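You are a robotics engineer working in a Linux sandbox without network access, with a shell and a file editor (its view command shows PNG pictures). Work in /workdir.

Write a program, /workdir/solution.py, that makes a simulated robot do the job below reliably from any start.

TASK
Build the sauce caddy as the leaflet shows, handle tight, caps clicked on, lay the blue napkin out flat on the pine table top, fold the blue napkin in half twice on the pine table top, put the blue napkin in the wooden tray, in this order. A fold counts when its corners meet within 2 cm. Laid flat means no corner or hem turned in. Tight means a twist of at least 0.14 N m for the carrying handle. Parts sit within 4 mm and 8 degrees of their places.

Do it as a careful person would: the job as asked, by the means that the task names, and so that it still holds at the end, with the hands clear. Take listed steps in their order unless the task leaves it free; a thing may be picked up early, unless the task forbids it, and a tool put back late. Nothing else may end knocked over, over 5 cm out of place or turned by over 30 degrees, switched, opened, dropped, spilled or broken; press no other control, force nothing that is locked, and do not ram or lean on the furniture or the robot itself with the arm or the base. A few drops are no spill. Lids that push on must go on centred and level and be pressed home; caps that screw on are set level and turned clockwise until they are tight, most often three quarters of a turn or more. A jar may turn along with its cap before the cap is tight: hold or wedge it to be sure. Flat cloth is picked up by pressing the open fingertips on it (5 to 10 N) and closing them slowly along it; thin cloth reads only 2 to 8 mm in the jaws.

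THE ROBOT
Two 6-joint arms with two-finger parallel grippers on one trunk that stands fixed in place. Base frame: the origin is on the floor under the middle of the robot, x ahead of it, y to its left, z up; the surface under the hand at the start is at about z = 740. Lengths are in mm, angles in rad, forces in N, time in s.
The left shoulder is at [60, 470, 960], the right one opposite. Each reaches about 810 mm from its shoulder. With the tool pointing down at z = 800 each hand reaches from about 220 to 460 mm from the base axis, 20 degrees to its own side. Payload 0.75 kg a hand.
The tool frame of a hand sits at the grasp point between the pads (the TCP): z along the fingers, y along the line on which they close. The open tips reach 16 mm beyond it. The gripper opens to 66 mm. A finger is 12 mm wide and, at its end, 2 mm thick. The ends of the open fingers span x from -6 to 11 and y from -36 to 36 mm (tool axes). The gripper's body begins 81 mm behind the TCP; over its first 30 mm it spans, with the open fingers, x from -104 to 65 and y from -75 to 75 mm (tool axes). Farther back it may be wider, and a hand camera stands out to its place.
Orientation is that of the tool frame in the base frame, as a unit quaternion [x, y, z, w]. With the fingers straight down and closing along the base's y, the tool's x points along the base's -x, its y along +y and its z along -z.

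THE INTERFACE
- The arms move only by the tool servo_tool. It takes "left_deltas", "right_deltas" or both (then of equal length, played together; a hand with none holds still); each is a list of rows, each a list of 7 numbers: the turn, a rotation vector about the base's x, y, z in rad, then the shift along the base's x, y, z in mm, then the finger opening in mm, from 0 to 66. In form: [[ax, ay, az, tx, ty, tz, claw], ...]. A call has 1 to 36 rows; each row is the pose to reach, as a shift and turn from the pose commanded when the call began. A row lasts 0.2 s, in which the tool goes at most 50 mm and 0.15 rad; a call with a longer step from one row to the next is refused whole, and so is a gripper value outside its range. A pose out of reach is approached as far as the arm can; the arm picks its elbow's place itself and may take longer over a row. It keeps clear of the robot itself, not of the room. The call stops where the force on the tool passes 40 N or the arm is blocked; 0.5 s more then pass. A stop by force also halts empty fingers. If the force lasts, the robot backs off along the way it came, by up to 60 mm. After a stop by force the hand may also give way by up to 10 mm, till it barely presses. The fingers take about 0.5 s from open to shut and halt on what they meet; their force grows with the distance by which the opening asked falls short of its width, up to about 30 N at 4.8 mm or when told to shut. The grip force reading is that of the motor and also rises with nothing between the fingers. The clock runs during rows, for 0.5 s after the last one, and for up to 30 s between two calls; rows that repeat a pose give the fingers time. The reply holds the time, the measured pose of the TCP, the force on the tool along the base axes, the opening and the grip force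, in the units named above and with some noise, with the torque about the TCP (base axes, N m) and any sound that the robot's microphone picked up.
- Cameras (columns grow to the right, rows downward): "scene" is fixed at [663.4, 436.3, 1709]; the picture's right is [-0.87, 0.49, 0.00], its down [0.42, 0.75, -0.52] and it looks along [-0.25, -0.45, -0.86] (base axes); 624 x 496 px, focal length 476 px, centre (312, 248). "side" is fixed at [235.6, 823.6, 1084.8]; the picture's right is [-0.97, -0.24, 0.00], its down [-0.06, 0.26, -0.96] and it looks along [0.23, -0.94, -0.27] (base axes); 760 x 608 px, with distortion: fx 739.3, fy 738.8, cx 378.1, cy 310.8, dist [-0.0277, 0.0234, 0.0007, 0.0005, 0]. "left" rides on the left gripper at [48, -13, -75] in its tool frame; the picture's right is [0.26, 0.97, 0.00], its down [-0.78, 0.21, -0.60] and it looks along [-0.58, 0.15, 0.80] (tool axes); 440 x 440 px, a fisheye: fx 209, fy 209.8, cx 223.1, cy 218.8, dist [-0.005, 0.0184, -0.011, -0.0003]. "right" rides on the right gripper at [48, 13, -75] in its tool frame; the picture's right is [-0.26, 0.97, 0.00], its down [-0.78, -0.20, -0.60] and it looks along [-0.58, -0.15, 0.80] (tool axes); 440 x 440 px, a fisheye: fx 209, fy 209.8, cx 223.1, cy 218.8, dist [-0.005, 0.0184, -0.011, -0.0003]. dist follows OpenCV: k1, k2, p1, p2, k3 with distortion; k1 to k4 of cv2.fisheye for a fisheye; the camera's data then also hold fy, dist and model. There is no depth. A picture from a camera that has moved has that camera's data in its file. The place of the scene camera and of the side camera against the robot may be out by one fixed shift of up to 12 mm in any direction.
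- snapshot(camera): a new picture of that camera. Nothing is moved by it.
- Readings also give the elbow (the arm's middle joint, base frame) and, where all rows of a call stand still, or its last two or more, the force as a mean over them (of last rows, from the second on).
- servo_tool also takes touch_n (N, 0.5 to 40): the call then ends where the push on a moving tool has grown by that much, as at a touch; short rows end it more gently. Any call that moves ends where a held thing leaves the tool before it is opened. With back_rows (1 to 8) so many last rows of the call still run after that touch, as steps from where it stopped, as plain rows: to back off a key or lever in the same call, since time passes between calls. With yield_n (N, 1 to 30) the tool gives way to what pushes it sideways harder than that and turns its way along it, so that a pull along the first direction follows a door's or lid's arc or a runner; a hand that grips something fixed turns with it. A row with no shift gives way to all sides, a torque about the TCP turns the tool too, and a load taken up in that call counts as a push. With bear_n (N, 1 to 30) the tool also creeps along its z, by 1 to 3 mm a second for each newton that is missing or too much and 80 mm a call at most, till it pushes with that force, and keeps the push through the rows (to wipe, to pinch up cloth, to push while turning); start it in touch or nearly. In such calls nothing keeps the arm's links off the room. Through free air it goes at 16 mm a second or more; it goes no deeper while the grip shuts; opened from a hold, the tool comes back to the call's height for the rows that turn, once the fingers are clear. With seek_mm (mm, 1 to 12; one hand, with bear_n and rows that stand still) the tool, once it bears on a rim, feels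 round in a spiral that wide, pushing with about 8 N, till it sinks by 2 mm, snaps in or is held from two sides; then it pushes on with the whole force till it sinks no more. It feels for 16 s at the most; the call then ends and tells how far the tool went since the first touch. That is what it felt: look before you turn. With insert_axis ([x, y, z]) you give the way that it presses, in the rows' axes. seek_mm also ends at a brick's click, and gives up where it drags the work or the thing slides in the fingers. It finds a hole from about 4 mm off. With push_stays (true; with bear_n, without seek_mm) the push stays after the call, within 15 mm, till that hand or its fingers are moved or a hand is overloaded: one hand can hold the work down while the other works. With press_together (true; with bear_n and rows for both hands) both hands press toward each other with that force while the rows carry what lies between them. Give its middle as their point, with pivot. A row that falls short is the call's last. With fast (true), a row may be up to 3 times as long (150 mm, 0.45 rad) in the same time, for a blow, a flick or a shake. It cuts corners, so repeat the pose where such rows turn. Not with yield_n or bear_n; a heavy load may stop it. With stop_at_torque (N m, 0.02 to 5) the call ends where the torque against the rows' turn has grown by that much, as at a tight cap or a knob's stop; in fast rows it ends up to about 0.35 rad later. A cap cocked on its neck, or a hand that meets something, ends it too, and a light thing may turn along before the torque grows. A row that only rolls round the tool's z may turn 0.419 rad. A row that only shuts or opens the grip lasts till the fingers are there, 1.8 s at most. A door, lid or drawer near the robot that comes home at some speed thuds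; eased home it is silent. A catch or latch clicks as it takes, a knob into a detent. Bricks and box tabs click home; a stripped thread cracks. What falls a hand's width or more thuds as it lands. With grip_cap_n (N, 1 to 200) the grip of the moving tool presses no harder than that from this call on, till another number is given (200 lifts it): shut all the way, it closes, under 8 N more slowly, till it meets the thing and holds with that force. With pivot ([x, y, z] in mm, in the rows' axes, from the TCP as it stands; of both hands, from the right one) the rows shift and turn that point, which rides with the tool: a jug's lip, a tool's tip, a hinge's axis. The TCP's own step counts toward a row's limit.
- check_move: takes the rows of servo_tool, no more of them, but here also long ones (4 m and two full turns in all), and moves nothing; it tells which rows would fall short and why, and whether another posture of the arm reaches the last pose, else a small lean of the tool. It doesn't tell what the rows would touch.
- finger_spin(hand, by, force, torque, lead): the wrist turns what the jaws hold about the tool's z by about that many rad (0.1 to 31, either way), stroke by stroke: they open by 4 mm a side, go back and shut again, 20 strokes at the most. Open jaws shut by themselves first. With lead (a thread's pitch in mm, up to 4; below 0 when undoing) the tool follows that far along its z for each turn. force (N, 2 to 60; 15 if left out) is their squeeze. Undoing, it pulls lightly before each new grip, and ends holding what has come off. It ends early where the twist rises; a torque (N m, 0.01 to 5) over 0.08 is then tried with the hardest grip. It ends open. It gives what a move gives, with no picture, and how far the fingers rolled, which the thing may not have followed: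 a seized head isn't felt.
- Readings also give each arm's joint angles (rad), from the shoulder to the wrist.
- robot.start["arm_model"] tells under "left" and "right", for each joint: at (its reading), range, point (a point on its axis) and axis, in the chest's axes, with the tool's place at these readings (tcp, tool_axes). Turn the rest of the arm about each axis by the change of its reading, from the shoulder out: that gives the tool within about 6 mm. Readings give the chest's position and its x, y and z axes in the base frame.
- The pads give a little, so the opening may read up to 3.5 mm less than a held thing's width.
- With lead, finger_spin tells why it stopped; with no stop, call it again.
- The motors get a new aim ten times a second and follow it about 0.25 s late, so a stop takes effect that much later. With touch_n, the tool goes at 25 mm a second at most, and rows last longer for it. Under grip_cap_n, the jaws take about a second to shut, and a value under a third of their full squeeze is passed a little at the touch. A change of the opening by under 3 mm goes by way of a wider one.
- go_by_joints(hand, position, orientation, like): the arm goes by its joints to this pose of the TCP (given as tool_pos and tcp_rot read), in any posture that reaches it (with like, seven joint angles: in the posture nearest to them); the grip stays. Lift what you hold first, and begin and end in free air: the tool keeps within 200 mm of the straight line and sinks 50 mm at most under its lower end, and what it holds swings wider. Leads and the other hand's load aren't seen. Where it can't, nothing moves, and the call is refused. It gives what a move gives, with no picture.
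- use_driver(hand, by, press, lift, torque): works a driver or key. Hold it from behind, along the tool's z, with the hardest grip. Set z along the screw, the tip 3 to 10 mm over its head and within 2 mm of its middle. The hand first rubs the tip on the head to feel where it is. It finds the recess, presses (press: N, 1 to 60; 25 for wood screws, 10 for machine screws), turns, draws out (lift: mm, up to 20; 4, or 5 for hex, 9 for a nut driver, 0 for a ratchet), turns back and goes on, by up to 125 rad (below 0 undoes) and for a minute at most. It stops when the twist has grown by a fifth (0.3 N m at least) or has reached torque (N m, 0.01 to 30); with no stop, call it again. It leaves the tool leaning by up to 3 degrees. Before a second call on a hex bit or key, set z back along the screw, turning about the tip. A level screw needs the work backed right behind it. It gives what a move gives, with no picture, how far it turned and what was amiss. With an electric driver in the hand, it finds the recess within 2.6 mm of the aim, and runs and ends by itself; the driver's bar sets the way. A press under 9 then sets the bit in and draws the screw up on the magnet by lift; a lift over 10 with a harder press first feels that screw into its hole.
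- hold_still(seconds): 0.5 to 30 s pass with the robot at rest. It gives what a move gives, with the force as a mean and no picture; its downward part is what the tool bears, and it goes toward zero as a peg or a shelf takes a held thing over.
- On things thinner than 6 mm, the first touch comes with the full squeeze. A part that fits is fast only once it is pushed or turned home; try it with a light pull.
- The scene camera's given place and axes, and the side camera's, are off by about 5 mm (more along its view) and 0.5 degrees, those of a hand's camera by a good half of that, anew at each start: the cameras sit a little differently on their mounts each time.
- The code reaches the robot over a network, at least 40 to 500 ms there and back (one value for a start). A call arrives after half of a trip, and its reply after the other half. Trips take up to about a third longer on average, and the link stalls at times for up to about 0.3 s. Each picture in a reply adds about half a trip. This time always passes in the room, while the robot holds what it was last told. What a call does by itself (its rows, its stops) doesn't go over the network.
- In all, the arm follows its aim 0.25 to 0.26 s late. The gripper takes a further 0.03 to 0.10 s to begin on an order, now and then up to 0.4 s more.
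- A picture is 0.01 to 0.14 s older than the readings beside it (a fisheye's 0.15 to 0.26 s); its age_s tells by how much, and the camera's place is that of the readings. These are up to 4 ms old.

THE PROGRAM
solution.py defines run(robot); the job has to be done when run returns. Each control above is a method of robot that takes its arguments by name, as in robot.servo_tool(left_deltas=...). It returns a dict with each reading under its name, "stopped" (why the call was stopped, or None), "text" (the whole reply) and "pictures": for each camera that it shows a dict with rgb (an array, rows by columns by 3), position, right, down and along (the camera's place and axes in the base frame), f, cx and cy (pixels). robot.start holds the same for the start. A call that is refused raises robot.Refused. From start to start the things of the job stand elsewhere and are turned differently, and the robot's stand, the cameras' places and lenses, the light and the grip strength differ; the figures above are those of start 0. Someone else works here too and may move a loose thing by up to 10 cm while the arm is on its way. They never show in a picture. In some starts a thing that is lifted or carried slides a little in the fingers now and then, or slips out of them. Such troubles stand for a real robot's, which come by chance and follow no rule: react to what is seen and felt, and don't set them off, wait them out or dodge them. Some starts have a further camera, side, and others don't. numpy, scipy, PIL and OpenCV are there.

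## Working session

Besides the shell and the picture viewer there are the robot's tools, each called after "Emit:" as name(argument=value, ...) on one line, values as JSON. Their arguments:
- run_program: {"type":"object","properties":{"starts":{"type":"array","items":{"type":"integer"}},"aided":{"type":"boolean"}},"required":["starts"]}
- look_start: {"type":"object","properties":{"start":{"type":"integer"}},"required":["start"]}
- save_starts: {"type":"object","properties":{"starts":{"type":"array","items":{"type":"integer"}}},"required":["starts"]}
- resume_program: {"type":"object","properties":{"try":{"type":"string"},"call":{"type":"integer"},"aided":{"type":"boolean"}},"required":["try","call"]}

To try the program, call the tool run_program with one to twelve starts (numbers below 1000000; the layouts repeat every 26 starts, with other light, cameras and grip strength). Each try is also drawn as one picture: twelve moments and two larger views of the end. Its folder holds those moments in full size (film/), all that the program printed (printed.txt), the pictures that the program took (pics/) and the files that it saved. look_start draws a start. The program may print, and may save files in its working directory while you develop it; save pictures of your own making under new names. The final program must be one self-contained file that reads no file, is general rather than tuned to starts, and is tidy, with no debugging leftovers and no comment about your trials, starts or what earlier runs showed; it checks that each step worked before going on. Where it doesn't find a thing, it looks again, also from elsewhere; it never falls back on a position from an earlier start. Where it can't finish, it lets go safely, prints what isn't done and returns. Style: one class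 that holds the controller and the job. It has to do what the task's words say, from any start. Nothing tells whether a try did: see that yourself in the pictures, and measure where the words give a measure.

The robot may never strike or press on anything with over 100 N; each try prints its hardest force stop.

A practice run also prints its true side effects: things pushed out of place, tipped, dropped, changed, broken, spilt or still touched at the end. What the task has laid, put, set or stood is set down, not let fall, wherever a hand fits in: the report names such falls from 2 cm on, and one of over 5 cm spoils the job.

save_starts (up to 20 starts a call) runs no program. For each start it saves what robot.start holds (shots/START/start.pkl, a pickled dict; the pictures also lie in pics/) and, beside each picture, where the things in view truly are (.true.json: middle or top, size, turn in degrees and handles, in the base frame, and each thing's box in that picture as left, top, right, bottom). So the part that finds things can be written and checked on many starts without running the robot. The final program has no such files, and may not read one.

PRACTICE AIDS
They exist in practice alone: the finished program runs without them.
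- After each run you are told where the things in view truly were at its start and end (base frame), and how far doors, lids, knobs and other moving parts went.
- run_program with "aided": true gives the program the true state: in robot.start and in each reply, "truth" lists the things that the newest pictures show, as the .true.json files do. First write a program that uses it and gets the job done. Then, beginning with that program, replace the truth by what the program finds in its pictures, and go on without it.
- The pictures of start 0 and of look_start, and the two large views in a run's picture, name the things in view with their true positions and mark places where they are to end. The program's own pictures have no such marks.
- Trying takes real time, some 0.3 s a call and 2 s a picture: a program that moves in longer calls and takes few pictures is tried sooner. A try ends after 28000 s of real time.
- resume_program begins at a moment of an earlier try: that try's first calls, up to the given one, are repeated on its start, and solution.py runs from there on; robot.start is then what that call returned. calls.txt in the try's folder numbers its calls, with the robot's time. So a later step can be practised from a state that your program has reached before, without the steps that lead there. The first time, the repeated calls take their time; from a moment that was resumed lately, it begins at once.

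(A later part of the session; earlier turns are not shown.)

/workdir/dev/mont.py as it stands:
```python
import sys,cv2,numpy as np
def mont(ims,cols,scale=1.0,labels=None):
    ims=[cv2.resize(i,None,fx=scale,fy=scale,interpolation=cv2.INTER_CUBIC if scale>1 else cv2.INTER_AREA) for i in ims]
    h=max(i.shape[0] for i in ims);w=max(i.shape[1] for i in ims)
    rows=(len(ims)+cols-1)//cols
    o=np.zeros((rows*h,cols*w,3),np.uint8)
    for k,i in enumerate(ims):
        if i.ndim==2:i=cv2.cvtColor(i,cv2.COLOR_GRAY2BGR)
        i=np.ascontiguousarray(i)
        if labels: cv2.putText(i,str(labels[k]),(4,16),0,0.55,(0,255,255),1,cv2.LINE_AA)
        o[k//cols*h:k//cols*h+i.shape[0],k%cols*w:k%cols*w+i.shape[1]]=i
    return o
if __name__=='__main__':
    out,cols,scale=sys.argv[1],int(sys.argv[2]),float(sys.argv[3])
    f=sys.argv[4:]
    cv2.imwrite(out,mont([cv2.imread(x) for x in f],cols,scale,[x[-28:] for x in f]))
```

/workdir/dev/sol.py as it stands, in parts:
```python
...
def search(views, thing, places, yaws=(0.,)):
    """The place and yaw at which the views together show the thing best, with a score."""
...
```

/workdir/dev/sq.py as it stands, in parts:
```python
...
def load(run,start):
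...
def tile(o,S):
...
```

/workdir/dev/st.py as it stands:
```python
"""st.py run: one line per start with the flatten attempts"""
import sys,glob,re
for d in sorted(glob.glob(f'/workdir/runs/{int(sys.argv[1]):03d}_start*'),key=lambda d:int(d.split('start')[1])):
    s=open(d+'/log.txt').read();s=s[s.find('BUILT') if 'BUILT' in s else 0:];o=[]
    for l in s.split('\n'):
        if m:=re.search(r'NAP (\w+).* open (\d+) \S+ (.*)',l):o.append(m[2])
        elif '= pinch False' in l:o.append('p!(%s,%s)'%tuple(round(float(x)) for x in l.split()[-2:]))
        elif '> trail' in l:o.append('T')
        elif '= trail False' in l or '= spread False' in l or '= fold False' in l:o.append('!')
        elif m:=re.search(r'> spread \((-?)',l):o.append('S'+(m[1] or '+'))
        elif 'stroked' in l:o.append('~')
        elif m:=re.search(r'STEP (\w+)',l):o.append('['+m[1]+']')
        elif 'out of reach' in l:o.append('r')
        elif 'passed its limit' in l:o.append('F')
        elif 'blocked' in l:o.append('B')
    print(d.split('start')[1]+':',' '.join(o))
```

```bash
cd /workdir; cat src/10_geometry.py src/30_room.py src/70_planning.py; cat dev/build.py
```

```text
"""Builds the sauce caddy, then spreads the napkin, folds it twice and lays it in the tray.

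Lengths are in mm and angles in rad. A pose is a position and a rotation matrix in the base
frame. The arms and cameras are calibrated against the things on the table at the start, and
every thing is looked at again just before and after it is handled.
"""
from itertools import permutations, product
from types import SimpleNamespace as Record

import cv2
import numpy as np
from scipy.interpolate import CubicHermiteSpline
from scipy.ndimage import gaussian_filter1d, minimum_filter1d
from scipy.spatial import KDTree
from scipy.spatial.transform import Rotation

FAR, LEFT, UP = np.eye(3)
TABLE = 740.
GAMMA = 1.9

STEPS = ('build the sauce caddy', 'lay the napkin flat', 'fold it in half', 'fold it in half again',
         'put it in the tray')

# The robot.
HANDS = ('left', 'right')
SIDE = {'left': 1, 'right': -1}
OTHER = {'left': 'right', 'right': 'left'}
SHOULDER = {hand: np.array([60., 470. * SIDE[hand], 960.]) for hand in HANDS}
UPPER_ARM, CRANK, FOREARM, HAND_LENGTH = 305.94, 0.1974, 300., 199.7
JOINT_LOW = np.array([-2.9, -1.7, 0.52, -2.9, -1.7, -2.9])
JOINT_HIGH = np.array([2.9, 1.205, 2.9, 2.9, 2.08, 2.9])
STAND = np.array([130., 860.])  # The x and z of the upper front edge of what the arms stand on.
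OPEN, HOVER = 66., 55.
FINGERTIP = np.array([3.7, 0., 16.])
TILTS = np.array([0, .15, .3, .45, .6, .7, .8, .9, 1., 1.2, 1.45, -.15, -.3, -.5])
# The inner and outer edge of the shut finger on the tool's +y side: (outward along y, tip, root).
FINGER_EDGES = [(-1, (-2.7, .15, 12), (-19.7, 5, -35)), (1, (9.35, 2.85, 12), (14.7, 14.65, -15))]
# The left hand's first views: its place, the spot it points at, its heading. The right mirrors it.
SURVEY = [(330, 540, 1090, 430, 440, -.3), (500, 600, 1040, 520, 420, -1.4),
          (540, 340, 1020, 530, 290, -2.2), (390, 380, 980, 400, 240, -.4),
          (320, 230, 1110, 450, 170, -.2), (400, 50, 1050, 500, -20, -.5),
          (410, 100, 990, 450, 190, 1.), (470, 310, 1010, 620, 300, 0.)]

# The things. Round ones are given by their outline, as (radius, height) from the foot up.
PROFILE = {
    'bottle': [(20.5, 0), (22.5, 2), (22.5, 72), (12, 83), (12, 93.5), (10.5, 95)],
    'cap': [(15.6, 0), (15.8, 14), (5, 15), (2.3, 32)],
    'salt': [(20.5, 0), (22.5, 2), (22.5, 69), (17, 74.5), (8, 76)],
    'handle': [(12, 0), (12, 12), (6, 13), (6, 114), (10, 114), (15, 120), (15, 136), (10, 142)],
}
CYLINDERS = {'bottle': [(22.5, 0, 78), (12, 78, 95)], 'cap': [(16, 0, 14), (5, 14, 32)],
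             'salt': [(22.5, 0, 76)], 'handle': [(12, 0, 12), (6, 12, 114), (15, 114, 142)]}
# Where each part is gripped: the height on it, that point's place in the tool frame, the width there.
GRASP = {'bottle': (90., (3, 0, 11), 24.), 'cap': (8., (3, 0, 11), 32.),
         'salt': (62., (3, 0, 9), 45.), 'handle': (128., (0, 0, 4), 30.)}
# The tilts at which fallen parts come to rest, and where they are gripped then.
FALLS = {'bottle': [1.571], 'cap': [1.571, 2.2], 'salt': [1.571], 'handle': [1.546]}
FALLEN_GRASP = {'bottle': (58., (3, 0, 6), 45.), 'cap': (8., (3, 0, 9), 32.),
                'salt': (56., (3, 0, 6), 45.), 'handle': (75., (3, 0, 7), 12.)}
CAP_TILTS = (-.6, .85)  # The tool's tilts at which it can set a cap on the table.
BOX = {'caddy': (68., 68., 28.), 'tray': (110., 110., 22.), 'table': (350., 700., 0.)}
WELL_OFFSET, WELL_RADIUS, WELL_FLOOR = 36., 23.4, 8.
CAP_SEAT = 84.
NAPKIN, FLAT, HALVED = 300., 289., 145.
LEAFLET_HALF, LEAFLET_LEAN, LEAFLET_HEIGHT, LEAFLET_DEPTH = 210., 152., 265., 193.
SAUCES = ('green', 'yellow', 'red')
# The leaflet's plan, seen from above with the caddy's brass plate toward -y.
WELL_OF = {'red': (-1, 1), 'yellow': (1, 1), 'green': (-1, -1), 'white': (1, -1)}


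# ---------------------------------------------------------------- geometry

def rot_x(angle):
    c, s = np.cos(angle), np.sin(angle)
    return np.array([[1., 0, 0], [0, c, -s], [0, s, c]])


def rot_y(angle):
    c, s = np.cos(angle), np.sin(angle)
    return np.array([[c, 0, s], [0, 1., 0], [-s, 0, c]])


def rot_z(angle):
    c, s = np.cos(angle), np.sin(angle)
    return np.array([[c, -s, 0], [s, c, 0], [0, 0, 1.]])


def turn(vector):
    return cv2.Rodrigues(np.array(vector, float))[0]


def turn_vector(rot):
    return Rotation.from_matrix(rot).as_rotvec()


def norm(v):
    return np.linalg.norm(v, axis=-1)


def unit(v):
    return v / (norm(v)[..., None] + 1e-9)


def bearing(v):
    return np.arctan2(v[1], v[0])


def wrap(angle, period=2 * np.pi):
    return (angle + period / 2) % period - period / 2


def least_turned(rot, former):
    """Of the four rotations in which a square looks the same, the nearest to the former one."""
    return rot_z(wrap(bearing((rot @ former.T)[:, 0]), np.pi / 2)) @ former


def at_height(point, z):
    return np.array([point[0], point[1], z], float)


def compose(a, b):
    return a[0] + a[1] @ b[0], a[1] @ b[1]


def invert(pose):
    return -pose[0] @ pose[1], pose[1].T


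def ring(radius, z, count):
    angle = np.arange(count) * 2 * np.pi / count
    return np.c_[radius * np.cos(angle), radius * np.sin(angle), np.full(count, float(z))]


def grid(centre, half_x, half_y, step):
    x, y = np.meshgrid(np.arange(-half_x, half_x + .1, step), np.arange(-half_y, half_y + .1, step))
    return np.c_[x.ravel(), y.ravel(), np.zeros(x.size)] + centre


def pointing(heading, tilt=0., spin=0.):
    """A tool that points down, tilted toward the heading, then spun about its own z."""
    return rot_z(heading) @ rot_y(np.pi - tilt) @ rot_z(spin)


def aimed(direction, heading):
    """A tool that points along the direction, with its camera looking toward the heading."""
    z = unit(direction)
    y = unit(np.cross(rot_z(heading)[:, 0], z))
    return np.c_[np.cross(y, z), y, z]


def arm_frames(hand, q):
    """Elbow, wrist and tool rotation at the joint angles q."""
    sign = -SIDE[hand]
    upper = rot_z(sign * q[0]) @ rot_y(q[1] + CRANK)
    fore = upper @ rot_y(q[2] - CRANK)
    elbow = SHOULDER[hand] + upper[:, 2] * UPPER_ARM
    rot = fore @ rot_z(sign * q[3]) @ rot_y(q[4]) @ rot_z(sign * q[5])
    return elbow, elbow + fore[:, 2] * FOREARM, rot


def forward(hand, q):
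    _, wrist, rot = arm_frames(hand, q)
    return wrist + rot[:, 2] * HAND_LENGTH, rot


def inverse(hand, pos, rot, roll=0.):
    """Joint angles for a pose, the forearm's nearest to roll; beyond reach, the stretched arm's."""
    sign = -SIDE[hand]
    wrist = pos - rot[:, 2] * HAND_LENGTH - SHOULDER[hand]
    span = norm(wrist)
    heading, pitch = bearing(wrist), np.arccos(wrist[2] / span)
    excess = UPPER_ARM ** 2 - FOREARM ** 2
    upper = pitch - np.arccos(min(1., (span ** 2 + excess) / (2 * UPPER_ARM * span)))
    fore = pitch + np.arccos(np.clip((span ** 2 - excess) / (2 * FOREARM * span), -1, 1))
    m = (rot_z(heading) @ rot_y(fore)).T @ rot
    bend = 1 if np.cos(sign * np.arctan2(m[1, 2], m[0, 2]) - roll) > 0 else -1
    return np.array([sign * heading, upper - CRANK, fore - upper + CRANK,
                     sign * bearing(bend * m[:, 2]), bend * np.arccos(np.clip(m[2, 2], -1, 1)),
                     sign * np.arctan2(bend * m[2, 1], -bend * m[2, 0])])


def within_limits(q):
    return ((q > JOINT_LOW) & (q < JOINT_HIGH)).all(-1)


def between(a, b, count):
    """Evenly spaced poses after a, up to b."""
    swing = turn_vector(b[1] @ a[1].T)
    return [(a[0] + (b[0] - a[0]) * t, turn(swing * t) @ a[1])
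            for t in np.arange(1, count + 1) / count]


# ---------------------------------------------------------------- room to move

def hand_spheres(hand, gap):
    """Spheres (x, y, z, radius) that cover the gripper, in the tool frame."""
    spheres = [(-12, 0, -112, 34), (-75, 0, -116, 28), (-97, 0, -116, 28), (0, 0, -150, 42),
               (0, 0, -200, 45), (53, -13 * SIDE[hand], -84, 17), (20, 0, -92, 16)]
    spheres += [(x, y * half, -90, 19) for x, half in ((0, 62), (-22, 40)) for y in np.linspace(-1, 1, 7)]
    for z, y, radius, xs in ((12, 1, 4, (0, 7)), (0, 4.5, 5, (-3, 3, 8)), (-14, 8.5, 7, (-6, 8)),
                             (-29, 14, 11, (-9, 12)), (-48, 17, 13, (-13, 16)), (-66, 17, 13, (-14, 14))):
        spheres += [(x, side * (gap / 2 + y), z, radius) for x in xs for side in (-1, 1)]
    return np.array(spheres, float)


def thing_spheres(thing):
    if thing.kind == 'caddy':
        return np.c_[grid(UP * 22, 50, 50, 25), np.full(25, 22)]
    return np.array([(0, 0, z, radius) for radius, low, high in CYLINDERS[thing.kind]
                     for z in np.linspace(low + radius, max(low + radius, high - radius / 2), 4)])


def block_distance(excess):
    return norm(np.maximum(excess, 0)) + np.minimum(excess.max(-1), 0)


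def distance_to(thing, points):
    local = (points - thing.pos) @ thing.rot
    x, y, z = np.moveaxis(local, -1, 0)
    if thing.kind == 'table':
        return BOX['table'][0] - x
    if thing.kind == 'leaflet':
        face = (z * LEAFLET_LEAN - x * LEAFLET_HEIGHT) / np.hypot(LEAFLET_LEAN, LEAFLET_HEIGHT)
        depth = np.max([face, x - LEAFLET_DEPTH, z - LEAFLET_HEIGHT], 0)
        return block_distance(np.stack([depth, abs(y) - LEAFLET_HALF], -1)) - 8
    if thing.kind == 'tray':
        half, _, top = BOX['tray']
        return block_distance(np.stack([abs(np.maximum(abs(x), abs(y)) - half + 3) - 3, z - top], -1))
    if thing.kind == 'caddy':
        return block_distance(abs(local) - BOX['caddy'])
    return np.min([block_distance(np.stack([np.hypot(x, y) - radius, np.maximum(low - z, z - high)], -1))
                   for radius, low, high in CYLINDERS[thing.kind]], 0)


def room_among(things, points):
    """How far places on the table are from its edges and from the things."""
    return np.min([(BOX['table'] - abs(points - thing.pos))[..., :2].min(-1) - 10 if thing.kind == 'table'
                   else distance_to(thing, points + UP * 10) for thing in things if thing.pos is not None], 0)


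def hull_points(thing):
    if thing.kind in BOX:
        local = np.vstack([grid(UP * z, 1, 1, .5) for z in (0, 1)]) * BOX[thing.kind]
    else:
        local = np.vstack([ring(radius, z, 12) for radius, z in PROFILE[thing.kind]])
    return local @ thing.rot.T + thing.pos


def raised(pose, height):
    return pose[0] + UP * height, pose[1]


def pinch_pose(point, rot):
    """The tool's pose with its fingertips on the table."""
    return at_height(point, TABLE + 5 * abs(rot[2, 0])) - rot @ FINGERTIP, rot


def grasp_of(thing):
    return (FALLEN_GRASP if thing.fall else GRASP)[thing.kind]


def grasp_on(thing, pose, heading, tilt):
    """The tool's pose for gripping a round thing that has this pose."""
    height, between_pads, _ = grasp_of(thing)
    rot = pointing(heading, tilt)
    return compose(pose, (UP * height - rot @ between_pads, rot))


    # ------------------------------------------------------------ planning

    def arm_spheres(self, hand, track, gap=None):
        """Spheres that cover the arm and its load, for each set of joint angles."""
        arm = self.arms[hand]
        body = hand_spheres(hand, self.gap(hand) if gap is None else gap)
        for thing in self.carried(hand) if gap is None else ():
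            pos, rot = compose(invert(self.tool(hand)), (thing.pos, thing.rot))
            spheres = thing_spheres(thing)
            body = np.vstack([body, np.c_[spheres[:, :3] @ rot.T + pos, spheres[:, 3]]])
        centres = []
        for q in track:
            elbow, wrist, rot = arm_frames(hand, q + arm.error.value[:6])
            centres.append(np.vstack([(body[:, :3] + UP * HAND_LENGTH) @ rot.T + wrist,
                                      np.linspace(elbow, wrist, 6)]))
        return np.array(centres) + arm.error.value[6:], np.r_[body[:, 3], [48] * 6]

    def clearance(self, hand, track, gap=None, ignore=()):
        """How far the arm keeps from everything; given a gap, as if empty and the other parked."""
        centres, radii = self.arm_spheres(hand, track, gap)
        room = centres[..., 2] - TABLE + np.where(radii < 8, 30, 0)
        room = np.minimum(room, norm((centres - SHOULDER[hand])[..., :2]) - 90
                          + 3 * np.maximum(centres[..., 2] - SHOULDER[hand][2], 0))
        room = np.minimum(room, block_distance(centres[..., ::2] - STAND))
        skipped = [thing.name for thing in (*ignore, *self.carried(hand))]
        for thing in self.things.values():
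            if thing.pos is not None and thing.name not in skipped:
                room = np.minimum(room, distance_to(thing, centres))
        if len(self.heap):
            room = np.minimum(room, KDTree(self.heap).query(centres, distance_upper_bound=120)[0] - 4)
        if gap is None:
            others, sizes = self.arm_spheres(OTHER[hand], [self.joints(OTHER[hand])])
            for centre, size in zip(others[0][sizes > 10], sizes[sizes > 10]):
                room = np.minimum(room, norm(centres - centre) - size - 10)
        return (room - radii).min(1)

    def apart(self, tracks):
        """How far the arms keep from each other on tracks that they follow together."""
        if len(tracks) < 2:
            return np.inf
        (a, size_a), (b, size_b) = [self.arm_spheres(hand, track[::-2], OPEN) for hand, track in tracks.items()]
        return (norm(a[:, :, None] - b[:, None]) - size_a[:, None] - size_b).min()

    def swing_to(self, poses, **options):
        """Swings one arm or both to their poses, on a way as wide as keeps them apart."""
        direct = {hand: self.swing(hand, pose) for hand, pose in poses.items()}
        bow = np.outer(np.sin(np.linspace(0, np.pi, 25)).clip(0) ** .7, np.eye(6)[0])
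        choices = [{hand: list(track - width * bow) for hand, track in direct.items()} for width in (0, .1, .2, .3)]
        self.follow(max(choices, key=lambda tracks: min(round(self.apart(tracks), 0), 40)), **options)

    def awkwardness(self, hand, poses, gap, headroom=0., ignore=()):
        """A cost for each pose, which is come at from above; infinite where it can't be taken."""
        joints = np.array([[self.joints_for(hand, raised(pose, height))
                            for height in np.linspace(0, headroom, 3 if headroom else 1)]
                           for pose in poses])
        cost = np.full(len(poses), np.inf)
        fine = within_limits(joints).all(1)
        if fine.any():
            q = joints[fine]
            room = self.clearance(hand, q.reshape(-1, 6), gap, ignore).reshape(len(q), -1).min(1)
            cost[fine] = (np.where(room > 1, 4 * np.exp(-room.clip(0) / 8), np.inf)
                          + 1.5 * ramp(q[:, :, 2].min(1), 1.1, .5) ** 2 + 1.5 * ramp(abs(q[:, 0, 4]), .6, 0) ** 2
                          + ramp(q[:, 0, 1], 1.1, 1.2) + .3 * q[:, 0, 3] ** 2 + .04 * q[:, 0, 5] ** 2)
        return cost

    def overhead(self, hand, pose, z):
        """The pose raised to a height, and drawn in as far as the arm's reach demands."""
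        pos = at_height(pose[0], max(z, pose[0][2]))
        least_bend = JOINT_LOW[2] - .05 + .4 * ramp(pos[2] - pose[0][2], 60, 120)
        for _ in range(20):
            if self.joints_for(hand, (pos, pose[1]))[2] > least_bend:
                break
            pos = pos + 12 * unit((SHOULDER[hand] - pos) * (1, 1, 0))
        return pos, pose[1]

    def travel(self, hand, pose, speed=1.):
        for _ in range(4):
            self.follow({hand: self.way_to(hand, pose)}, speed, rest=2)
            if norm(self.tool(hand)[0] - pose[0]) < 30:
                return
        raise RuntimeError(f'the {hand} arm does not get to where it is sent')

    def way_to(self, hand, pose):
        """A track to a pose in free air that keeps clear of everything."""
        ways = []
        for z in (0, 880, 920, 960, 1000, 1050, 1100, 1160):
            track = self.line(hand, [self.overhead(hand, self.tool(hand), z)])
            top = self.joints_for(hand, self.overhead(hand, pose, z))
            track += list(np.linspace(track[-1], top, 30)) + self.line(hand, [pose], top)
            room = self.clearance(hand, track)
            ways.append((min(room[12:44].min(), 30), -z, track))
            if ways[-1][0] == 30:
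                break
        return max(ways)[2]

    def park(self, hand):
        if norm(self.tool(hand)[0] - self.rest_pose(hand)[0]) > 40:
            self.travel(hand, self.rest_pose(hand))

    def best_grasp(self, hand, thing, pose, tilt, gap, ignore=()):
        """The cost and heading of the best grasp at this tilt, were the thing at this pose."""
        headings = bearing((pose[0] - SHOULDER[hand]) @ pose[1]) * (pose[1][2, 2] > .9) + np.arange(24) * np.pi / 12
        cost = self.awkwardness(hand, [grasp_on(thing, pose, heading, tilt) for heading in headings],
                                gap, HOVER, [thing, *ignore])
        return cost.min(), headings[cost.argmin()]

    def grasp_costs(self, hand, thing, pose, play, tilts=TILTS):
        gap = min(OPEN, grasp_of(thing)[2] + play)
        return np.array([self.best_grasp(hand, thing, pose, tilt, gap, self.mates(thing, pose))[0]
                         + (.5 if tilt >= 0 else 1.5) * abs(tilt) for tilt in tilts])

    def mates(self, thing, pose):
        """The part that the thing is joined to, if the pose is its seat."""
        return [thing.base] if norm(pose[0] - self.seat(thing)[0]) < 1 else []

    def viewpoint(self, target, places):
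        """The hand and pose, with the camera at one of the places, from which to see a point best."""
        options = []
        for hand in self.empty_hands():
            poses, penalties = [], []
            for place, heading, tilt in product(places, np.arange(12) * np.pi / 6, (0, .35, .7)):
                rot = pointing(heading, tilt)
                off_axis = np.arccos(unit(target - place) @ rot[:, 2])
                if off_axis < .3 or (off_axis < .75 and -.3 < unit(target - place) @ rot[:, 0] < .05):
                    poses.append((place - rot @ self.cameras[hand].mount[0], rot))
                    penalties.append(off_axis + norm(target - place) / 300
                                     + norm(place - self.tool(hand)[0]) / 1500)
            if poses:
                cost = self.awkwardness(hand, [raised(pose, -20) for pose in poses], OPEN, 20) + penalties
                options.append((cost.min(), hand, poses[cost.argmin()]))
        cost, hand, pose = min(options, default=(np.inf, None, None))
        return (hand, pose) if np.isfinite(cost) else None

    def look_at(self, target, places):
        """The views of a point from the best of the places: one, or none if no hand gets there."""
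        found = self.viewpoint(target, places)
        if not found:
            return []
        hand, pose = found
        self.park(OTHER[hand])
        self.arms[hand].gap = OPEN
        self.travel(hand, pose)
        return [self.look(hand)]

"""build.py final | build.py dev 'python statements using job'"""
import sys,glob
src=''.join(open(f).read() for f in sorted(glob.glob('/workdir/src/*.py')))
open('/workdir/dev/sol.py','w').write(src)
if len(sys.argv)>1:
    if sys.argv[1]=='dev':
        body=sys.argv[2] if len(sys.argv)>2 else 'job.run()'
        if body.endswith('.py'): body=open(body).read()
        src+='\n\nBODY='+repr(body)+'\n'+open('/workdir/dev/wrap.py').read()
    open('/workdir/solution.py','w').write(src)
compile(src,'x','exec')
```

```bash
cd /workdir/dev; python3 st.py 51; cat wrap.py; cat sq.py; ls ../runs/051_start17 | head -50; ls ../runs/051_start17 | wc -l
```

```text
1: 28 T 39 S- 90 ~ ~ 95 [fold_across] r r ~ ~ 48 [fold_along] ~ ~ ~ 26 [draw_into_tray] ~ 22
4: 31 T 42 T 49 S+ 60 T 43 S+ 55 S- 62 S+ 89 ~ ~ 93 [fold_across] ~ ~ 48 [fold_along] ~ ~ ~ 27 [draw_into_tray] ~ 25 25 25 T 20 T 19 T 17 T 19 T 20 T 23 T 21 T 25 S- 33 S+ 49 S+ 58 p!(0,2) 58 p!(0,2) 57 S+ 58 T 25 S+ 52 S- 63 S+
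8: 19 T 19 19 T 31 S- 32 T 26 S- 32 T 33 S- 45 S+ 62 T 22 T 29 29 S+ 30 T 41 S- 59 S+ 52 T 33 S+ 47 F p!(0,4) 47 S+
11: 21 T 29 S+ 31 T 37 S- 46 S+ 61 S- r 62 T 37 S- r 58 S+ r 66 S- 66 T 21 T 24 24 S- 23 T 27 S- 37 S+ 53 S- r ! 26 S+
12: 19 T 33 S+ 51 S+ r 39 T 32 S+ 44 T 32 S+ 49 S- 69 S+ r r 61 T 27 S+ 53 T 31 S- 55 S+ r 71 S- 71 S+ r 77 ~ ~ 86 p!(0,3) 82 ~ ~ 90 S- r
14: 19 T 27 27 S+ 29 S- 43 S+ 75 ~ ~ 88 S+ r 68 T 30 S- 44 T 33 S+ 50 S- 59 S+ r 63 S- 67 S+ r 77 ~ ~ 85 S- r 64 T 29 S- 40 S+ 36 T
16: 20 T 29 S- 52 S+ 68 S- 84 ~ ~ 92 ~ ~ 94 S+ 81 ~ ~ 87 S+ 55 T 27 S+ 42 S- 55 S- r ! 23 S- 44 T 29 T 30 30 F S+ 34 T 32 32 S+ 36 T 30 30 S-
17: 20 T 31 S- 47 S+ ! 72 S+ 64 T 34 S+ 52 S- 68 p!(2,0) 68 S- 55 T 37 S+ 48 S- 61 S+ r 61 T 47 S+ 59 S- 69 S+ r 72 S- r
19: 23 T 26 26 T 25 25 T 24 24 S- 56 S- 57 T 41 T 38 S- ! T 32 32 T 28 S- 48 S+ 67 S- r ! 26 F S- 45 S+ 66 S- r ! 24 S+ 24 T 27 S+
21: 21 T 27 27 S- 39 S+ 80 ~ ~ 89 S+ 96 ~ ~ 97 ~ ~ 96 S- 70 S+ 79 S+ 67 T 38 S- 70 S+ 65 T 30 S+ 50 S- 61 S+ 66 S+ r ! T B ! 17 T 20 20 T 28 S-
22: 21 T 44 S- 63 S+ 63 T 32 S+ 65 T 36 S+ 37 T 28 S- F 41 S+ 63 F S+ r r 57 T 38 F S+ 45 S- 63 S+ 61 T 36 F S+ 37 T
24: 25 T 33 S- 48 S+ 84 ~ ~ 96 [fold_across] ~ ~ 49 [fold_along] ~ ~ ~ 27 [draw_into_tray] ~ 24 24 24 T 14 14 T 16 T 16 T 15 T ! 24 24 S+ 48 S- 75 S+ 56 T 39 S- 48 S+ 58 S- r ! 24 S- 45 T 34 S+ 43 S- r 69 S+ 65 T
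import pickle, traceback, time as _time
cv2.setNumThreads(1)
class Recorder:
    def __init__(s,rb):
        s.rb=rb;s.start=rb.start;s.Refused=rb.Refused;s.f=open('rec.pkl','wb');s.n=0;s.put('start',{},rb.start)
    def put(s,name,k,r):
        r=dict(r);r['pictures']={c:{**p,'rgb':cv2.imencode('.png',p['rgb'])[1]} for c,p in r.get('pictures',{}).items()}
        pickle.dump((name,k,r),s.f);s.f.flush()
    def __getattr__(s,name):
        def f(**k):
            r=getattr(s.rb,name)(**k);s.n+=1;s.put(name,k,r);return r
        return f
exec(open('/workdir/dev/hooks.py').read())
def run(robot):
    m=__import__('re').match(r'#resume (\S+) (\d+)',BODY)
    job=DevJob.restore(Recorder(robot),m[1],int(m[2])) if m else DevJob(Recorder(robot));t0=_time.time()
    try: exec(open('/workdir/dev/cx.py').read()+BODY,{**globals(),'job':job})
    except Exception:
        job.say(traceback.format_exc());print(traceback.format_exc().splitlines()[-1])
    job.keep();job.say('END real',round(_time.time()-t0),'cpu',round(_time.process_time()))
"""sq.py run start size cols [from to]: top views with the pinch spots that followed"""
import sys,glob,re,cv2,numpy as np
def load(run,start):
    d=f'/workdir/runs/{int(run):03d}_start{start}/';L=open(d+'log.txt').read().split('\n');out=[]
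    for l in L:
        if m:=re.match(r'(\d+) t\d+ NAP \w+ (\[\[.*?\]\]) open (\d+)',l):out.append(dict(n=int(m[1]),C=np.array(eval(m[2])),open=int(m[3]),pair=None,act='',f=d+'top_%04d.png'%int(m[1])))
        elif out and (m:=re.search(r'PAIR \S+ (\[\[.*?\]\])',l)):out[-1]['pair']=np.array(eval(m[1]))
        elif out and (m:=re.search(r'> spread \((-?)',l)):out[-1]['act']='S'+(m[1] or '+')
        elif out and '> trail' in l and not out[-1]['act']:out[-1]['act']='T'
        elif out and (m:=re.search(r'area \d+ (\[.*\])',l)):out[-1]['K']=np.array(eval(m[1]))
        elif out and (m:=re.search(r'taut.*span (\d+)',l)):out[-1]['act']+=' '+m[1]
    return out
def tile(o,S):
    im=cv2.imread(o['f']);g=((im[...,1]==160)&(im[...,0]==0)&(im[...,2]==0)).astype(np.uint8)
    n,_,_,c=cv2.connectedComponentsWithStats(g)
    if o['pair'] is not None and o['act'][:1]=='S' and n>1:
        K=-o['K'][:,1::-1];D=(c[1:,None]-K).reshape(-1,2);off=D[(np.linalg.norm(D[:,None]-D,axis=2)<4).sum(1).argmax()]
        for p in o['pair']:cv2.circle(im,tuple((off-p[::-1]).astype(int).tolist()),12,(255,255,255),2)
    for p in []:pass
    cv2.putText(im,f"{o['open']}% {o['act']}",(3,432),0,.9,(255,255,255),2)
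    return cv2.resize(im,(S,S),interpolation=cv2.INTER_AREA)
if __name__=='__main__':
    a=sys.argv;S,C=int(a[3]),int(a[4]);O=load(a[1],a[2])
    if len(a)>5:O=O[int(a[5]):int(a[6])]
    L=[tile(o,S) for o in O];L+=[L[0]*0]*(-len(L)%C)
    cv2.imwrite('/workdir/v/a.png',np.vstack([np.hstack(L[i:i+C]) for i in range(0,len(L),C)]))
calls.txt
film
film.png
log.txt
pics
printed.txt
rec.pkl
solution.py
states.pkl
top_0297.png
top_0315.png
top_0340.png
top_0366.png
top_0388.png
top_0407.png
top_0430.png
top_0452.png
top_0470.png
top_0492.png
top_0511.png
top_0535.png
top_0557.png
top_0581.png
top_0599.png
top_0622.png
top_0644.png
top_0667.png
27
```

```bash
cd /workdir/dev; cat hooks.py; cat cx.py; ls ../runs/051_start17/pics | tail -30; which gcc cc g++ clang tcc; python3 -c "import numba" ; python3 -c "import mujoco"; pip list 2>/dev/null
```

```text
np.set_printoptions(precision=2,suppress=True,linewidth=200)
TNAME={'caddy':'sauce caddy','salt':'salt shaker','handle':'carrying handle','tray':'wooden tray','table':'pine table top','leaflet':'leaflet',**{f'{c} bottle':f'{c} squeeze bottle' for c in SAUCES},**{f'{c} cap':f'{c} nozzle cap' for c in SAUCES}}
class DevJob(Job):
    logfile='log.txt'
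    def __init__(s,robot):
        s.T={t['name']:t for t in robot.start.get('truth',[])};s.views=[]
        super().__init__(robot)
    def say(s,*a):
        with open(s.logfile,'a') as f: print('%d t%.0f'%(s.robot.n,s.reading['t']),*a,file=f)
    def dump(s):
        return {k:v for k,v in vars(s).items() if k not in('robot','reading','views','things','arms','logfile')}|dict(
          things={n:{k:(v.name if k=='base' and v else v) for k,v in vars(t).items() if k not in('pose','unknowns')} for n,t in s.things.items()},
          arms={h:{k:(v.name if k=='load' and v else v) for k,v in vars(a).items()} for h,a in s.arms.items()})
    @classmethod
    def restore(c,robot,run,n):
        f=open(f'/workdir/runs/{run}/states.pkl','rb')
        while True:
            m,d=pickle.load(f)
            if m==n:break
        s=c.__new__(c);s.robot=robot;robot.n=n;s.reading=dict(robot.start);vars(s).update(d)
        s.things={k:Record(**{'fall':0.,**t}) for k,t in d['things'].items()};s.arms={h:Record(**a) for h,a in d['arms'].items()}
        for t in s.things.values():t.base=s.things.get(t.base)
        for a in s.arms.values():a.load=s.things.get(a.load)
        return s
    def keep(s):
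        if s.logfile=='log.txt':
            with open('states.pkl','ab') as f:pickle.dump((s.robot.n,s.dump()),f)
    def call(s,control,**k):
        s.keep()
        r=super().call(control,**k)
        s.T.update({t['name']:t for t in r.get('truth',[])})
        x=[l.replace('; the commanded pose is now the measured one','')[:150] for l in r['text'].split('\n') if l and not l.startswith(('left_','right_','chest','t:','stops so far','left joints','right joints'))]
        if control!='snapshot' and (x or r['stopped']): s.say('  <',control,{a:b for a,b in k.items() if 'deltas' not in a and a!='insert_axis'},'STOP' if r['stopped'] else '',x)
        return r
    def truth(s,name): return s.T.get(TNAME.get(name,name))
    def tr(s,name):
        t=s.truth(name)
        return t and '[T %s z%s tilt %s yaw %s]'%(t['centre'][:2],t['foot_top_z'],t.get('tilt'),t['yaw'])
    def measure(s,views,thing,*a,**k):
        p=thing.pos;r=super().measure(views,thing,*a,**k)
        if len(views)<6 and k.get('reaches')!=(12,7,4,2) and not(len(a)>2 and a[2][0]==5):s.say('  measure',thing.name,thing.pos.round(1),'d',(thing.pos-p).round(1),'axis',np.degrees(thing.rot[:2,2]).round(1),'share %.2f'%r,s.tr(thing.name) or '')
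        return r
    def settle(s,hand,pose,*a,**k):
        n=s.robot.n;r=super().settle(hand,pose,*a,**k);p,R=s.tool(hand)
        s.say('  settle',s.robot.n-n,(p-pose[0]).round(1),np.degrees(turn_vector(R@pose[1].T)).round(1));return r
    def press(s,hand,*a,**k):
        p=s.tool(hand)[0];r=super().press(hand,*a,**k);L=s.arms[hand].load
        s.say('  press',a,k,'moved',(s.tool(hand)[0]-p).round(1),'F',s.reading[hand+'_ft_force'],'gap',s.gap(hand),'load-seat',(L.pos-s.seat(L)[0]).round(1) if L is not None and L.base is not None else '');return r
def _short(x):
    if isinstance(x,Record):return getattr(x,'name','rec')
    if isinstance(x,np.ndarray):return str(x.round(1).tolist()) if x.size<13 and x.shape!=(3,3) else 'arr'
    if isinstance(x,(list,tuple)):return '('+','.join(map(_short,x[:6]))+')'
    if isinstance(x,dict):return '{'+','.join(f'{k}:{_short(v)}' for k,v in x.items())+'}'
    if isinstance(x,float):return '%.2f'%x
    return getattr(x,'__name__',str(x))
def _trace(name):
    import functools
    def f(s,*a,**k):
        s.say('>',name,_short(a));r=getattr(Job,name)(s,*a,**k)
        if r is not None:s.say('=',name,_short(r),'gaps',s.gap('left'),s.gap('right'))
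        return r
    if hasattr(Job,name):setattr(DevJob,name,functools.wraps(getattr(Job,name))(f))
for _n in open('/workdir/dev/traced.txt').read().split():_trace(_n)
def pairs(t):
    C=np.array(t['own_corners']);return [(f'{a}{b}',int(round(norm(C[a]-C[b])))) for a in range(4) for b in range(a) if norm(C[a]-C[b])<70]
def _draw(s,tag,vs,o,marks=()):
    t=s.truth('blue napkin');c=np.array([420.,0,TABLE+2]) if o is None else (o.min(0)+o.max(0))/2
    s.say('NAP',tag,*([np.array(t['own_corners']).astype(int).tolist(),'open',round(100*t.get('lies_open',0)),t.get('top_z'),pairs(t)] if t else []))
    P=grid(c,220,220,1).reshape(441,441,3).transpose(1,0,2)[::-1,::-1]
    acc=0;W=0
    for v in vs:
        px=project(v,P);w=(sample(v.free,px)*(sample(np.maximum(v.maps['cloth'],v.maps['bare']),px)+.01)*v.focal[0]/norm(P-v.pos)*abs(unit(P-v.pos)[...,2]))**8+1e-25
        acc=acc+w[...,None]*sample(v.smooth,px)/s.cameras[v.name].pine*(200,160,105);W=W+w[...,None]
    im=np.ascontiguousarray((255*np.clip(acc/W,0,1)**.8).astype(np.uint8)[...,::-1])
    uv=lambda p:(220-(np.asarray(p,float)-c)[...,1::-1])
    if o is not None:
        dots(im,uv(o[::4]),1,(0,255,255),4)
        K=corners_of(o);s.say('   area %.0f'%area(o)**.5,[(*k.pos[:2].astype(int).tolist(),int(np.degrees(k.angle)),int(k.blunt)) for k in K])
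        for k in K:dots(im,uv(k.pos),1,(0,160,0),20)
    if t:
        for i,p in enumerate(t['own_corners']):dots(im,uv(p),1,(0,0,255),14);cv2.putText(im,str(i),tuple((uv(p)+4).astype(int).tolist()),0,.45,(0,0,255))
    for m in marks:dots(im,uv(m),1,(255,255,255),24)
    cv2.putText(im,f'{s.robot.n} {tag} {c[:2].astype(int)}',(3,14),0,.5,(0,0,0))
    if s.logfile=='log.txt':cv2.imwrite('top_%04d.png'%s.robot.n,im)
    return im
DevJob.draw=_draw
def dots(im,uv,sc,col,r=7):
    for u in np.reshape(uv,(-1,2)):
        if np.abs(u).max()<2000:cv2.circle(im,tuple((((u+.5)*sc-.5)*8).astype(int).tolist()),r,col,-1,cv2.LINE_AA,3)
def _hang(s,tag):
    s.look('side' if 'side' in s.cameras else 'scene');t=s.truth('blue napkin')
    s.say('HANG',tag,*([np.array(t['own_corners']).astype(int).tolist(),pairs(t)] if t else []),'tips',s.fingertips('left').round(),s.fingertips('right').round(),'span %.1f'%norm(s.fingertips('left')-s.fingertips('right')),'Fy',s.reading['left_ft_force'][1],s.reading['right_ft_force'][1],'g',s.gap('left'),s.gap('right'))
DevJob.hang=_hang

646_left.json
646_left.png
647_right.json
647_right.png
662_side.json
662_side.png
668_scene.json
668_scene.png
669_left.json
669_left.png
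670_right.json
670_right.png
684_side.json
684_side.png
690_scene.json
690_scene.png
691_left.json
691_left.png
692_right.json
692_right.png
707_side.json
707_side.png
713_scene.json
713_scene.png
714_left.json
714_left.png
715_right.json
715_right.png
731_side.json
731_side.pngwhich: no gcc in (/usr/local/sbin:/usr/local/bin:/usr/sbin:/usr/bin:/sbin:/bin)
which: no cc in (/usr/local/sbin:/usr/local/bin:/usr/sbin:/usr/bin:/sbin:/bin)
which: no g++ in (/usr/local/sbin:/usr/local/bin:/usr/sbin:/usr/bin:/sbin:/bin)
which: no clang in (/usr/local/sbin:/usr/local/bin:/usr/sbin:/usr/bin:/sbin:/bin)
which: no tcc in (/usr/local/sbin:/usr/local/bin:/usr/sbin:/usr/bin:/sbin:/bin)
Traceback (most recent call last):
  File "<string>", line 1, in <module>
    import numba
ModuleNotFoundError: No module named 'numba'
```

```bash
cd /workdir/dev; for s in 1 4 8 11 12 14 16 17 19 21 22 24; do echo "== $s: $(ls ../runs/051_start$s/pics | grep -c side)"; done; grep -h "taut" ../runs/051_start21/log.txt | cut -c1-250; du -sh ../runs; df -h /workdir | tail -1
```

```text
== 1: 42
== 4: 62
== 8: 22
== 11: 26
== 12: 36
== 14: 38
== 16: 38
== 17: 30
== 19: 22
== 21: 40
== 22: 26
== 24: 60
339 t794 HANG taut [[424, -9, 897], [429, -112, 1130], [434, 144, 1093], [464, 152, 992]] [] tips [ 424.  130. 1058.] [ 423. -114. 1090.] span 246.2 Fy -6.8 7.0 g 3.6 1.7
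361 t847 HANG taut [[418, -129, 1086], [411, -110, 822], [455, 143, 818], [420, 129, 1097]] [] tips [ 424.  116. 1080.] [ 422.  -96. 1066.] span 212.0 Fy -7.9 8.8 g 1.6 2.3
409 t964 HANG taut [[442, -147, 829], [439, 127, 841], [406, 136, 1101], [408, -108, 1063]] [] tips [ 424.  138. 1090.] [ 415. -113. 1073.] span 251.9 Fy -9.1 9.4 g 1.5 1.6
482 t1124 HANG taut [[405, -126, 1107], [419, -126, 849], [441, 147, 837], [406, 120, 1061]] [] tips [ 410.  119. 1073.] [ 424. -111. 1088.] span 230.6 Fy -7.5 3.5 g 1.9 2.1
503 t1181 HANG taut [[417, -146, 836], [420, -121, 1069], [409, 148, 1075], [474, 124, 832]] [] tips [ 426.  125. 1060.] [ 427. -113. 1072.] span 238.0 Fy -7.9 -1.4 g 2.0 2.7
525 t1250 HANG taut [[405, -111, 1099], [411, 111, 1069], [415, 173, 858], [442, -95, 849]] [] tips [ 417.  115. 1072.] [ 418. -101. 1081.] span 216.3 Fy -7.1 2.9 g 1.7 2.1
567 t1368 HANG taut [[437, -136, 1088], [421, -62, 870], [441, 114, 873], [458, 137, 1045]] [] tips [ 422.  117. 1085.] [ 425. -101. 1077.] span 218.3 Fy -6.4 7.0 g 8.7 2.2
588 t1428 HANG taut [[397, -86, 1094], [405, 62, 1067], [418, 155, 842], [467, -103, 854]] [] tips [ 406.   80. 1085.] [ 428.  -80. 1078.] span 161.4 Fy -8.1 6.4 g 9.3 2.4
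630 t1537 HANG taut [[349, -154, 1013], [445, 3, 876], [421, 175, 1069], [465, -67, 986]] [] tips [ 427.  159. 1058.] [ 423. -133. 1086.] span 292.9 Fy -4.8 7.2 g 1.7 2.5
654 t1601 HANG taut [[421, -97, 1039], [453, 145, 1081], [389, 98, 861], [376, 0, 1012]] [] tips [ 422.  141. 1088.] [ 422. -113. 1057.] span 255.8 Fy -7.3 6.7 g 1.5 1.8
676 t1663 HANG taut [[413, 136, 835], [425, 149, 1073], [414, -113, 1074], [439, -89, 828]] [] tips [ 422.  118. 1083.] [ 417.  -93. 1066.] span 211.5 Fy -8.0 8.3 g 1.8 2.1
758 t1912 HANG taut [[443, -68, 847], [453, 86, 851], [443, 131, 1080], [443, -86, 1068]] [] tips [ 423.   97. 1074.] [ 421.  -67. 1080.] span 164.1 Fy -5.9 7.8 g 2.5 1.7
4.2G	../runs
/dev/vda        252G  5.9G   76G   8% /
```

```bash
cd /workdir/dev; cat > hv.py <<'E'
"""hv.py run start size cols [from to]: hanging (side view at taut) next to the result"""
import sys,re,cv2,numpy as np,glob,json,os
from sq import load,tile
a=sys.argv;run,start,S,C=int(a[1]),a[2],int(a[3]),int(a[4]);d=f'/workdir/runs/{run:03d}_start{start}/'
O=load(run,start);L=[]
H=[(int(m[1]),m[2],l) for l in open(d+'log.txt') if (m:=re.match(r'(\d+) t\d+ HANG (taut\w*)',l))]
if len(a)>5:H=H[int(a[5]):int(a[6])]
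n0=int(re.match(r'\d+',open(d+'log.txt').read())[0]) if len(a)>7 else 0
for n,tag,l in H:
    f=glob.glob(d+'pics/%03d_s*.png'%(n-n0))[0];im=cv2.imread(f);j=json.load(open(f[:-4]+'.json'))
    t=np.array(re.findall(r'-?\d+',l.split('tips')[1])[:6],float).reshape(2,3).mean(0)-(0,0,140)-j['position']
    z=t@j['along'];fx=j.get('f',j.get('fx'));u,v=j['cx']+fx*(t@j['right'])/z,j['cy']+fx*(t@j['down'])/z;r=220*fx/z
    im=cv2.warpAffine(im,np.array([[S/2/r,0,-(u-r)*S/2/r],[0,S/2/r,-(v-r)*S/2/r]]),(S,S),flags=cv2.INTER_CUBIC)
    cv2.putText(im,str(n)+' '+re.search(r'span (\d+)',l)[1]+' g'+l.split(' g ')[1].strip(),(2,14),0,.45,(0,0,255),1)
    b=[o for o in O if o['n']<n][-1];e=[o for o in O if o['n']>n]
    L+=[np.hstack([tile(b,S),im,tile(e[0],S) if e else im*0])]
L+=[L[0]*0]*(-len(L)%C)
cv2.imwrite('/workdir/v/a.png',np.vstack([np.hstack(L[i:i+C]) for i in range(0,len(L),C)]))
E
python3 hv.py 51 21 280 2 0 10
```

```text
Traceback (most recent call last):
  File "/workdir/dev/hv.py", line 10, in <module>
    f=glob.glob(d+'pics/%03d_s*.png'%(n-n0))[0];im=cv2.imread(f);j=json.load(open(f[:-4]+'.json'))
      ~~~~~~~~~~~~~~~~~~~~~~~~~~~~~~~~~~~~~~^^^
IndexError: list index out of range
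```

View /workdir/v/a.png

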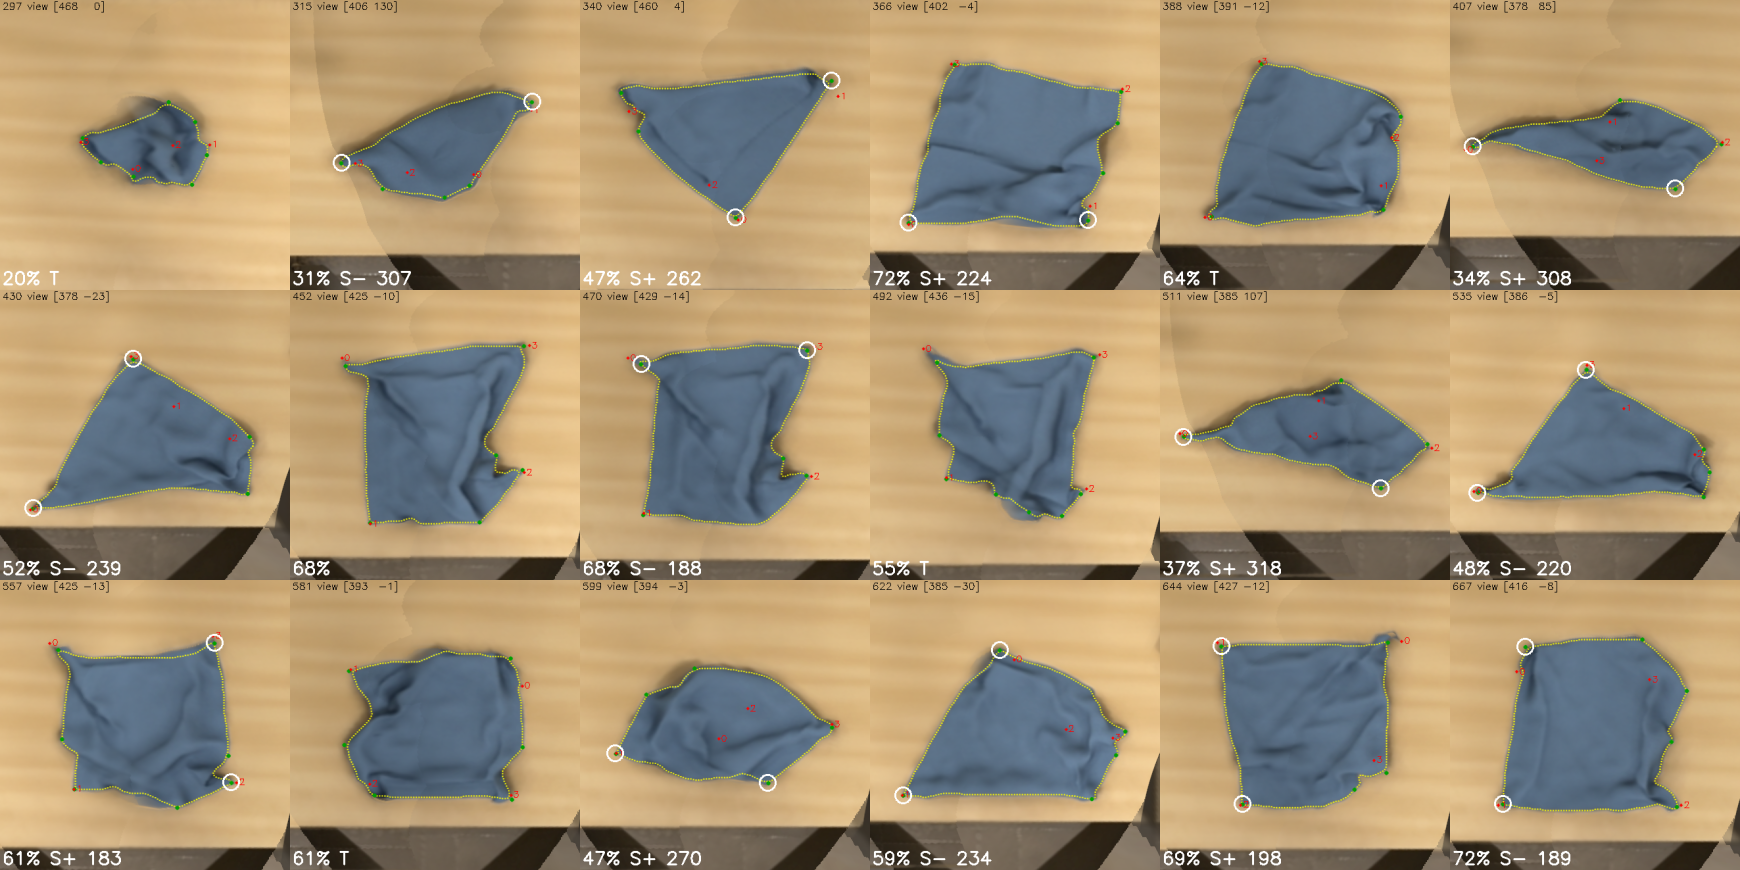

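```bash
cd /workdir/dev; ls ../runs/051_start21/pics | grep side.png | head -30 | tr '\n' ' '; sed -n 1,40p replay.py
```

```text
000_side.png 003_side.png 382_side.png 404_side.png 423_side.png 433_side.png 454_side.png 472_side.png 483_side.png 498_side.png 508_side.png 528_side.png 550_side.png 572_side.png 615_side.png 636_side.png 678_side.png 702_side.png 724_side.png 806_side.png import pickle,sys,os,glob,time
os.environ.setdefault('OMP_NUM_THREADS','1');os.environ.setdefault('OPENBLAS_NUM_THREADS','1')
from sol import *
import sol
from mont import mont
cv2.setNumThreads(1)
exec(open('/workdir/dev/hooks.py').read())
def records(run):
    f=open(f'{run}/rec.pkl','rb');L=[]
    while True:
        try:L.append(pickle.load(f))
        except Exception:return L
def dec(r): return {**r,'pictures':{c:{**p,'rgb':cv2.imdecode(p['rgb'],1)} for c,p in r['pictures'].items()}}
class End(BaseException):pass
class Replay:
    class Refused(Exception):pass
    def __init__(s,run,stop=None): s.L=records(run);s.start=dec(s.L[0][2]);s.n=0;s.stop=stop
    def __getattr__(s,name):
        def f(**k):
            s.n+=1
            if s.n>=len(s.L) or s.L[s.n][0]!=name or (s.stop and s.n>s.stop): raise End(s.n,name)
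            return dec(s.L[s.n][2])
        return f
def rundir(s,n=None): return sorted(glob.glob(f'/workdir/runs/{"%03d"%n if n else "*"}_start{s}'))[-1]
def mk(run,stop=None,log='/dev/null'):
    j=DevJob(Replay(run,stop));j.logfile=log;return j
COL=dict(red=(0,0,255),green=(0,255,0),yellow=(0,255,255),blue=(255,0,0),brown=(0,70,140),white=(255,255,255),dark=(120,0,120),pine=(90,110,110))
def paint(v): return np.clip(sum(v.maps[k][...,None]/255*np.array(c) for k,c in COL.items()),0,255).astype(np.uint8)
def dots(im,uv,sc,col,r=7):
    for u in np.reshape(uv,(-1,2)):
        if np.abs(u).max()<2000:cv2.circle(im,tuple((((u+.5)*sc-.5)*8).astype(int).tolist()),r,col,-1,cv2.LINE_AA,3)
def show(v,things=(),sc=1,sight=(),mask=True):
    im=cv2.resize(v.smooth[...,::-1],None,fx=sc,fy=sc,interpolation=cv2.INTER_CUBIC)
    if mask:cv2.drawContours(im,cv2.findContours(cv2.resize(v.free,None,fx=sc,fy=sc,interpolation=0),cv2.RETR_LIST,1)[0],-1,(160,0,160),1)
    for t in things:
        if t.pos is None:continue
        P=template('leaflet')[0] if t.kind=='leaflet' else np.vstack([e[0] for e in outlines(t,(v.pos-t.pos)@t.rot)])
        dots(im,project(v,P@t.rot.T+t.pos),sc,(255,255,0))
    for s in sight:
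        if s.view is v:dots(im,s.pixels,sc,(0,0,255))
```

```bash
cd /workdir/dev; cat > hv.py <<'E'
"""hv.py run start size cols [from to]: hanging (side view at taut) next to the result"""
import sys,re,cv2,numpy as np,glob,json,os,pickle
from sq import load,tile
def recs(d):
    f=open(d+'rec.pkl','rb');L=[]
    while True:
        try:L.append(pickle.load(f))
        except Exception:return L
def crop(r,t,half,S):
    j=list(r[2]['pictures'].values())[0];im=cv2.imdecode(j['rgb'],1)[...,::-1].copy();t=np.array(t)-j['position']
    z=t@j['along'];fx=j.get('f',j.get('fx'));u,v=j['cx']+fx*(t@j['right'])/z,j['cy']+fx*(t@j['down'])/z;r=half*fx/z
    return cv2.warpAffine(im,np.array([[S/2/r,0,-(u-r)*S/2/r],[0,S/2/r,-(v-r)*S/2/r]]),(S,S),flags=cv2.INTER_CUBIC)
def n0of(d):
    m=re.search(r'#resume \S+ (\d+)',open(d+'solution.py').read().split('BODY=')[1][:60]);return int(m[1]) if m else 0
if __name__=='__main__':
  a=sys.argv;run,start,S,C=int(a[1]),a[2],int(a[3]),int(a[4]);d=f'/workdir/runs/{run:03d}_start{start}/'
  O=load(run,start);L=[];R=recs(d);n0=n0of(d)
  H=[(int(m[1]),m[2],l) for l in open(d+'log.txt') if (m:=re.match(r'(\d+) t\d+ HANG (taut\w*)',l))]
  if len(a)>5:H=H[int(a[5]):int(a[6])]
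  for n,tag,l in H:
    im=crop(R[n-n0],np.array(re.findall(r'-?\d+',l.split('tips')[1])[:6],float).reshape(2,3).mean(0)-(0,0,140),220,S)
    cv2.putText(im,str(n)+' '+re.search(r'span (\d+)',l)[1]+' g'+l.split(' g ')[1].strip(),(2,14),0,.45,(0,0,255),1)
    b=[o for o in O if o['n']<n][-1];e=[o for o in O if o['n']>n]
    L+=[np.hstack([tile(b,S),im,tile(e[0],S) if e else im*0])]
  L+=[L[0]*0]*(-len(L)%C)
  cv2.imwrite('/workdir/v/a.png',np.vstack([np.hstack(L[i:i+C]) for i in range(0,len(L),C)]))
E
python3 hv.py 51 21 280 2 0 10
```

```text
(no output)
```

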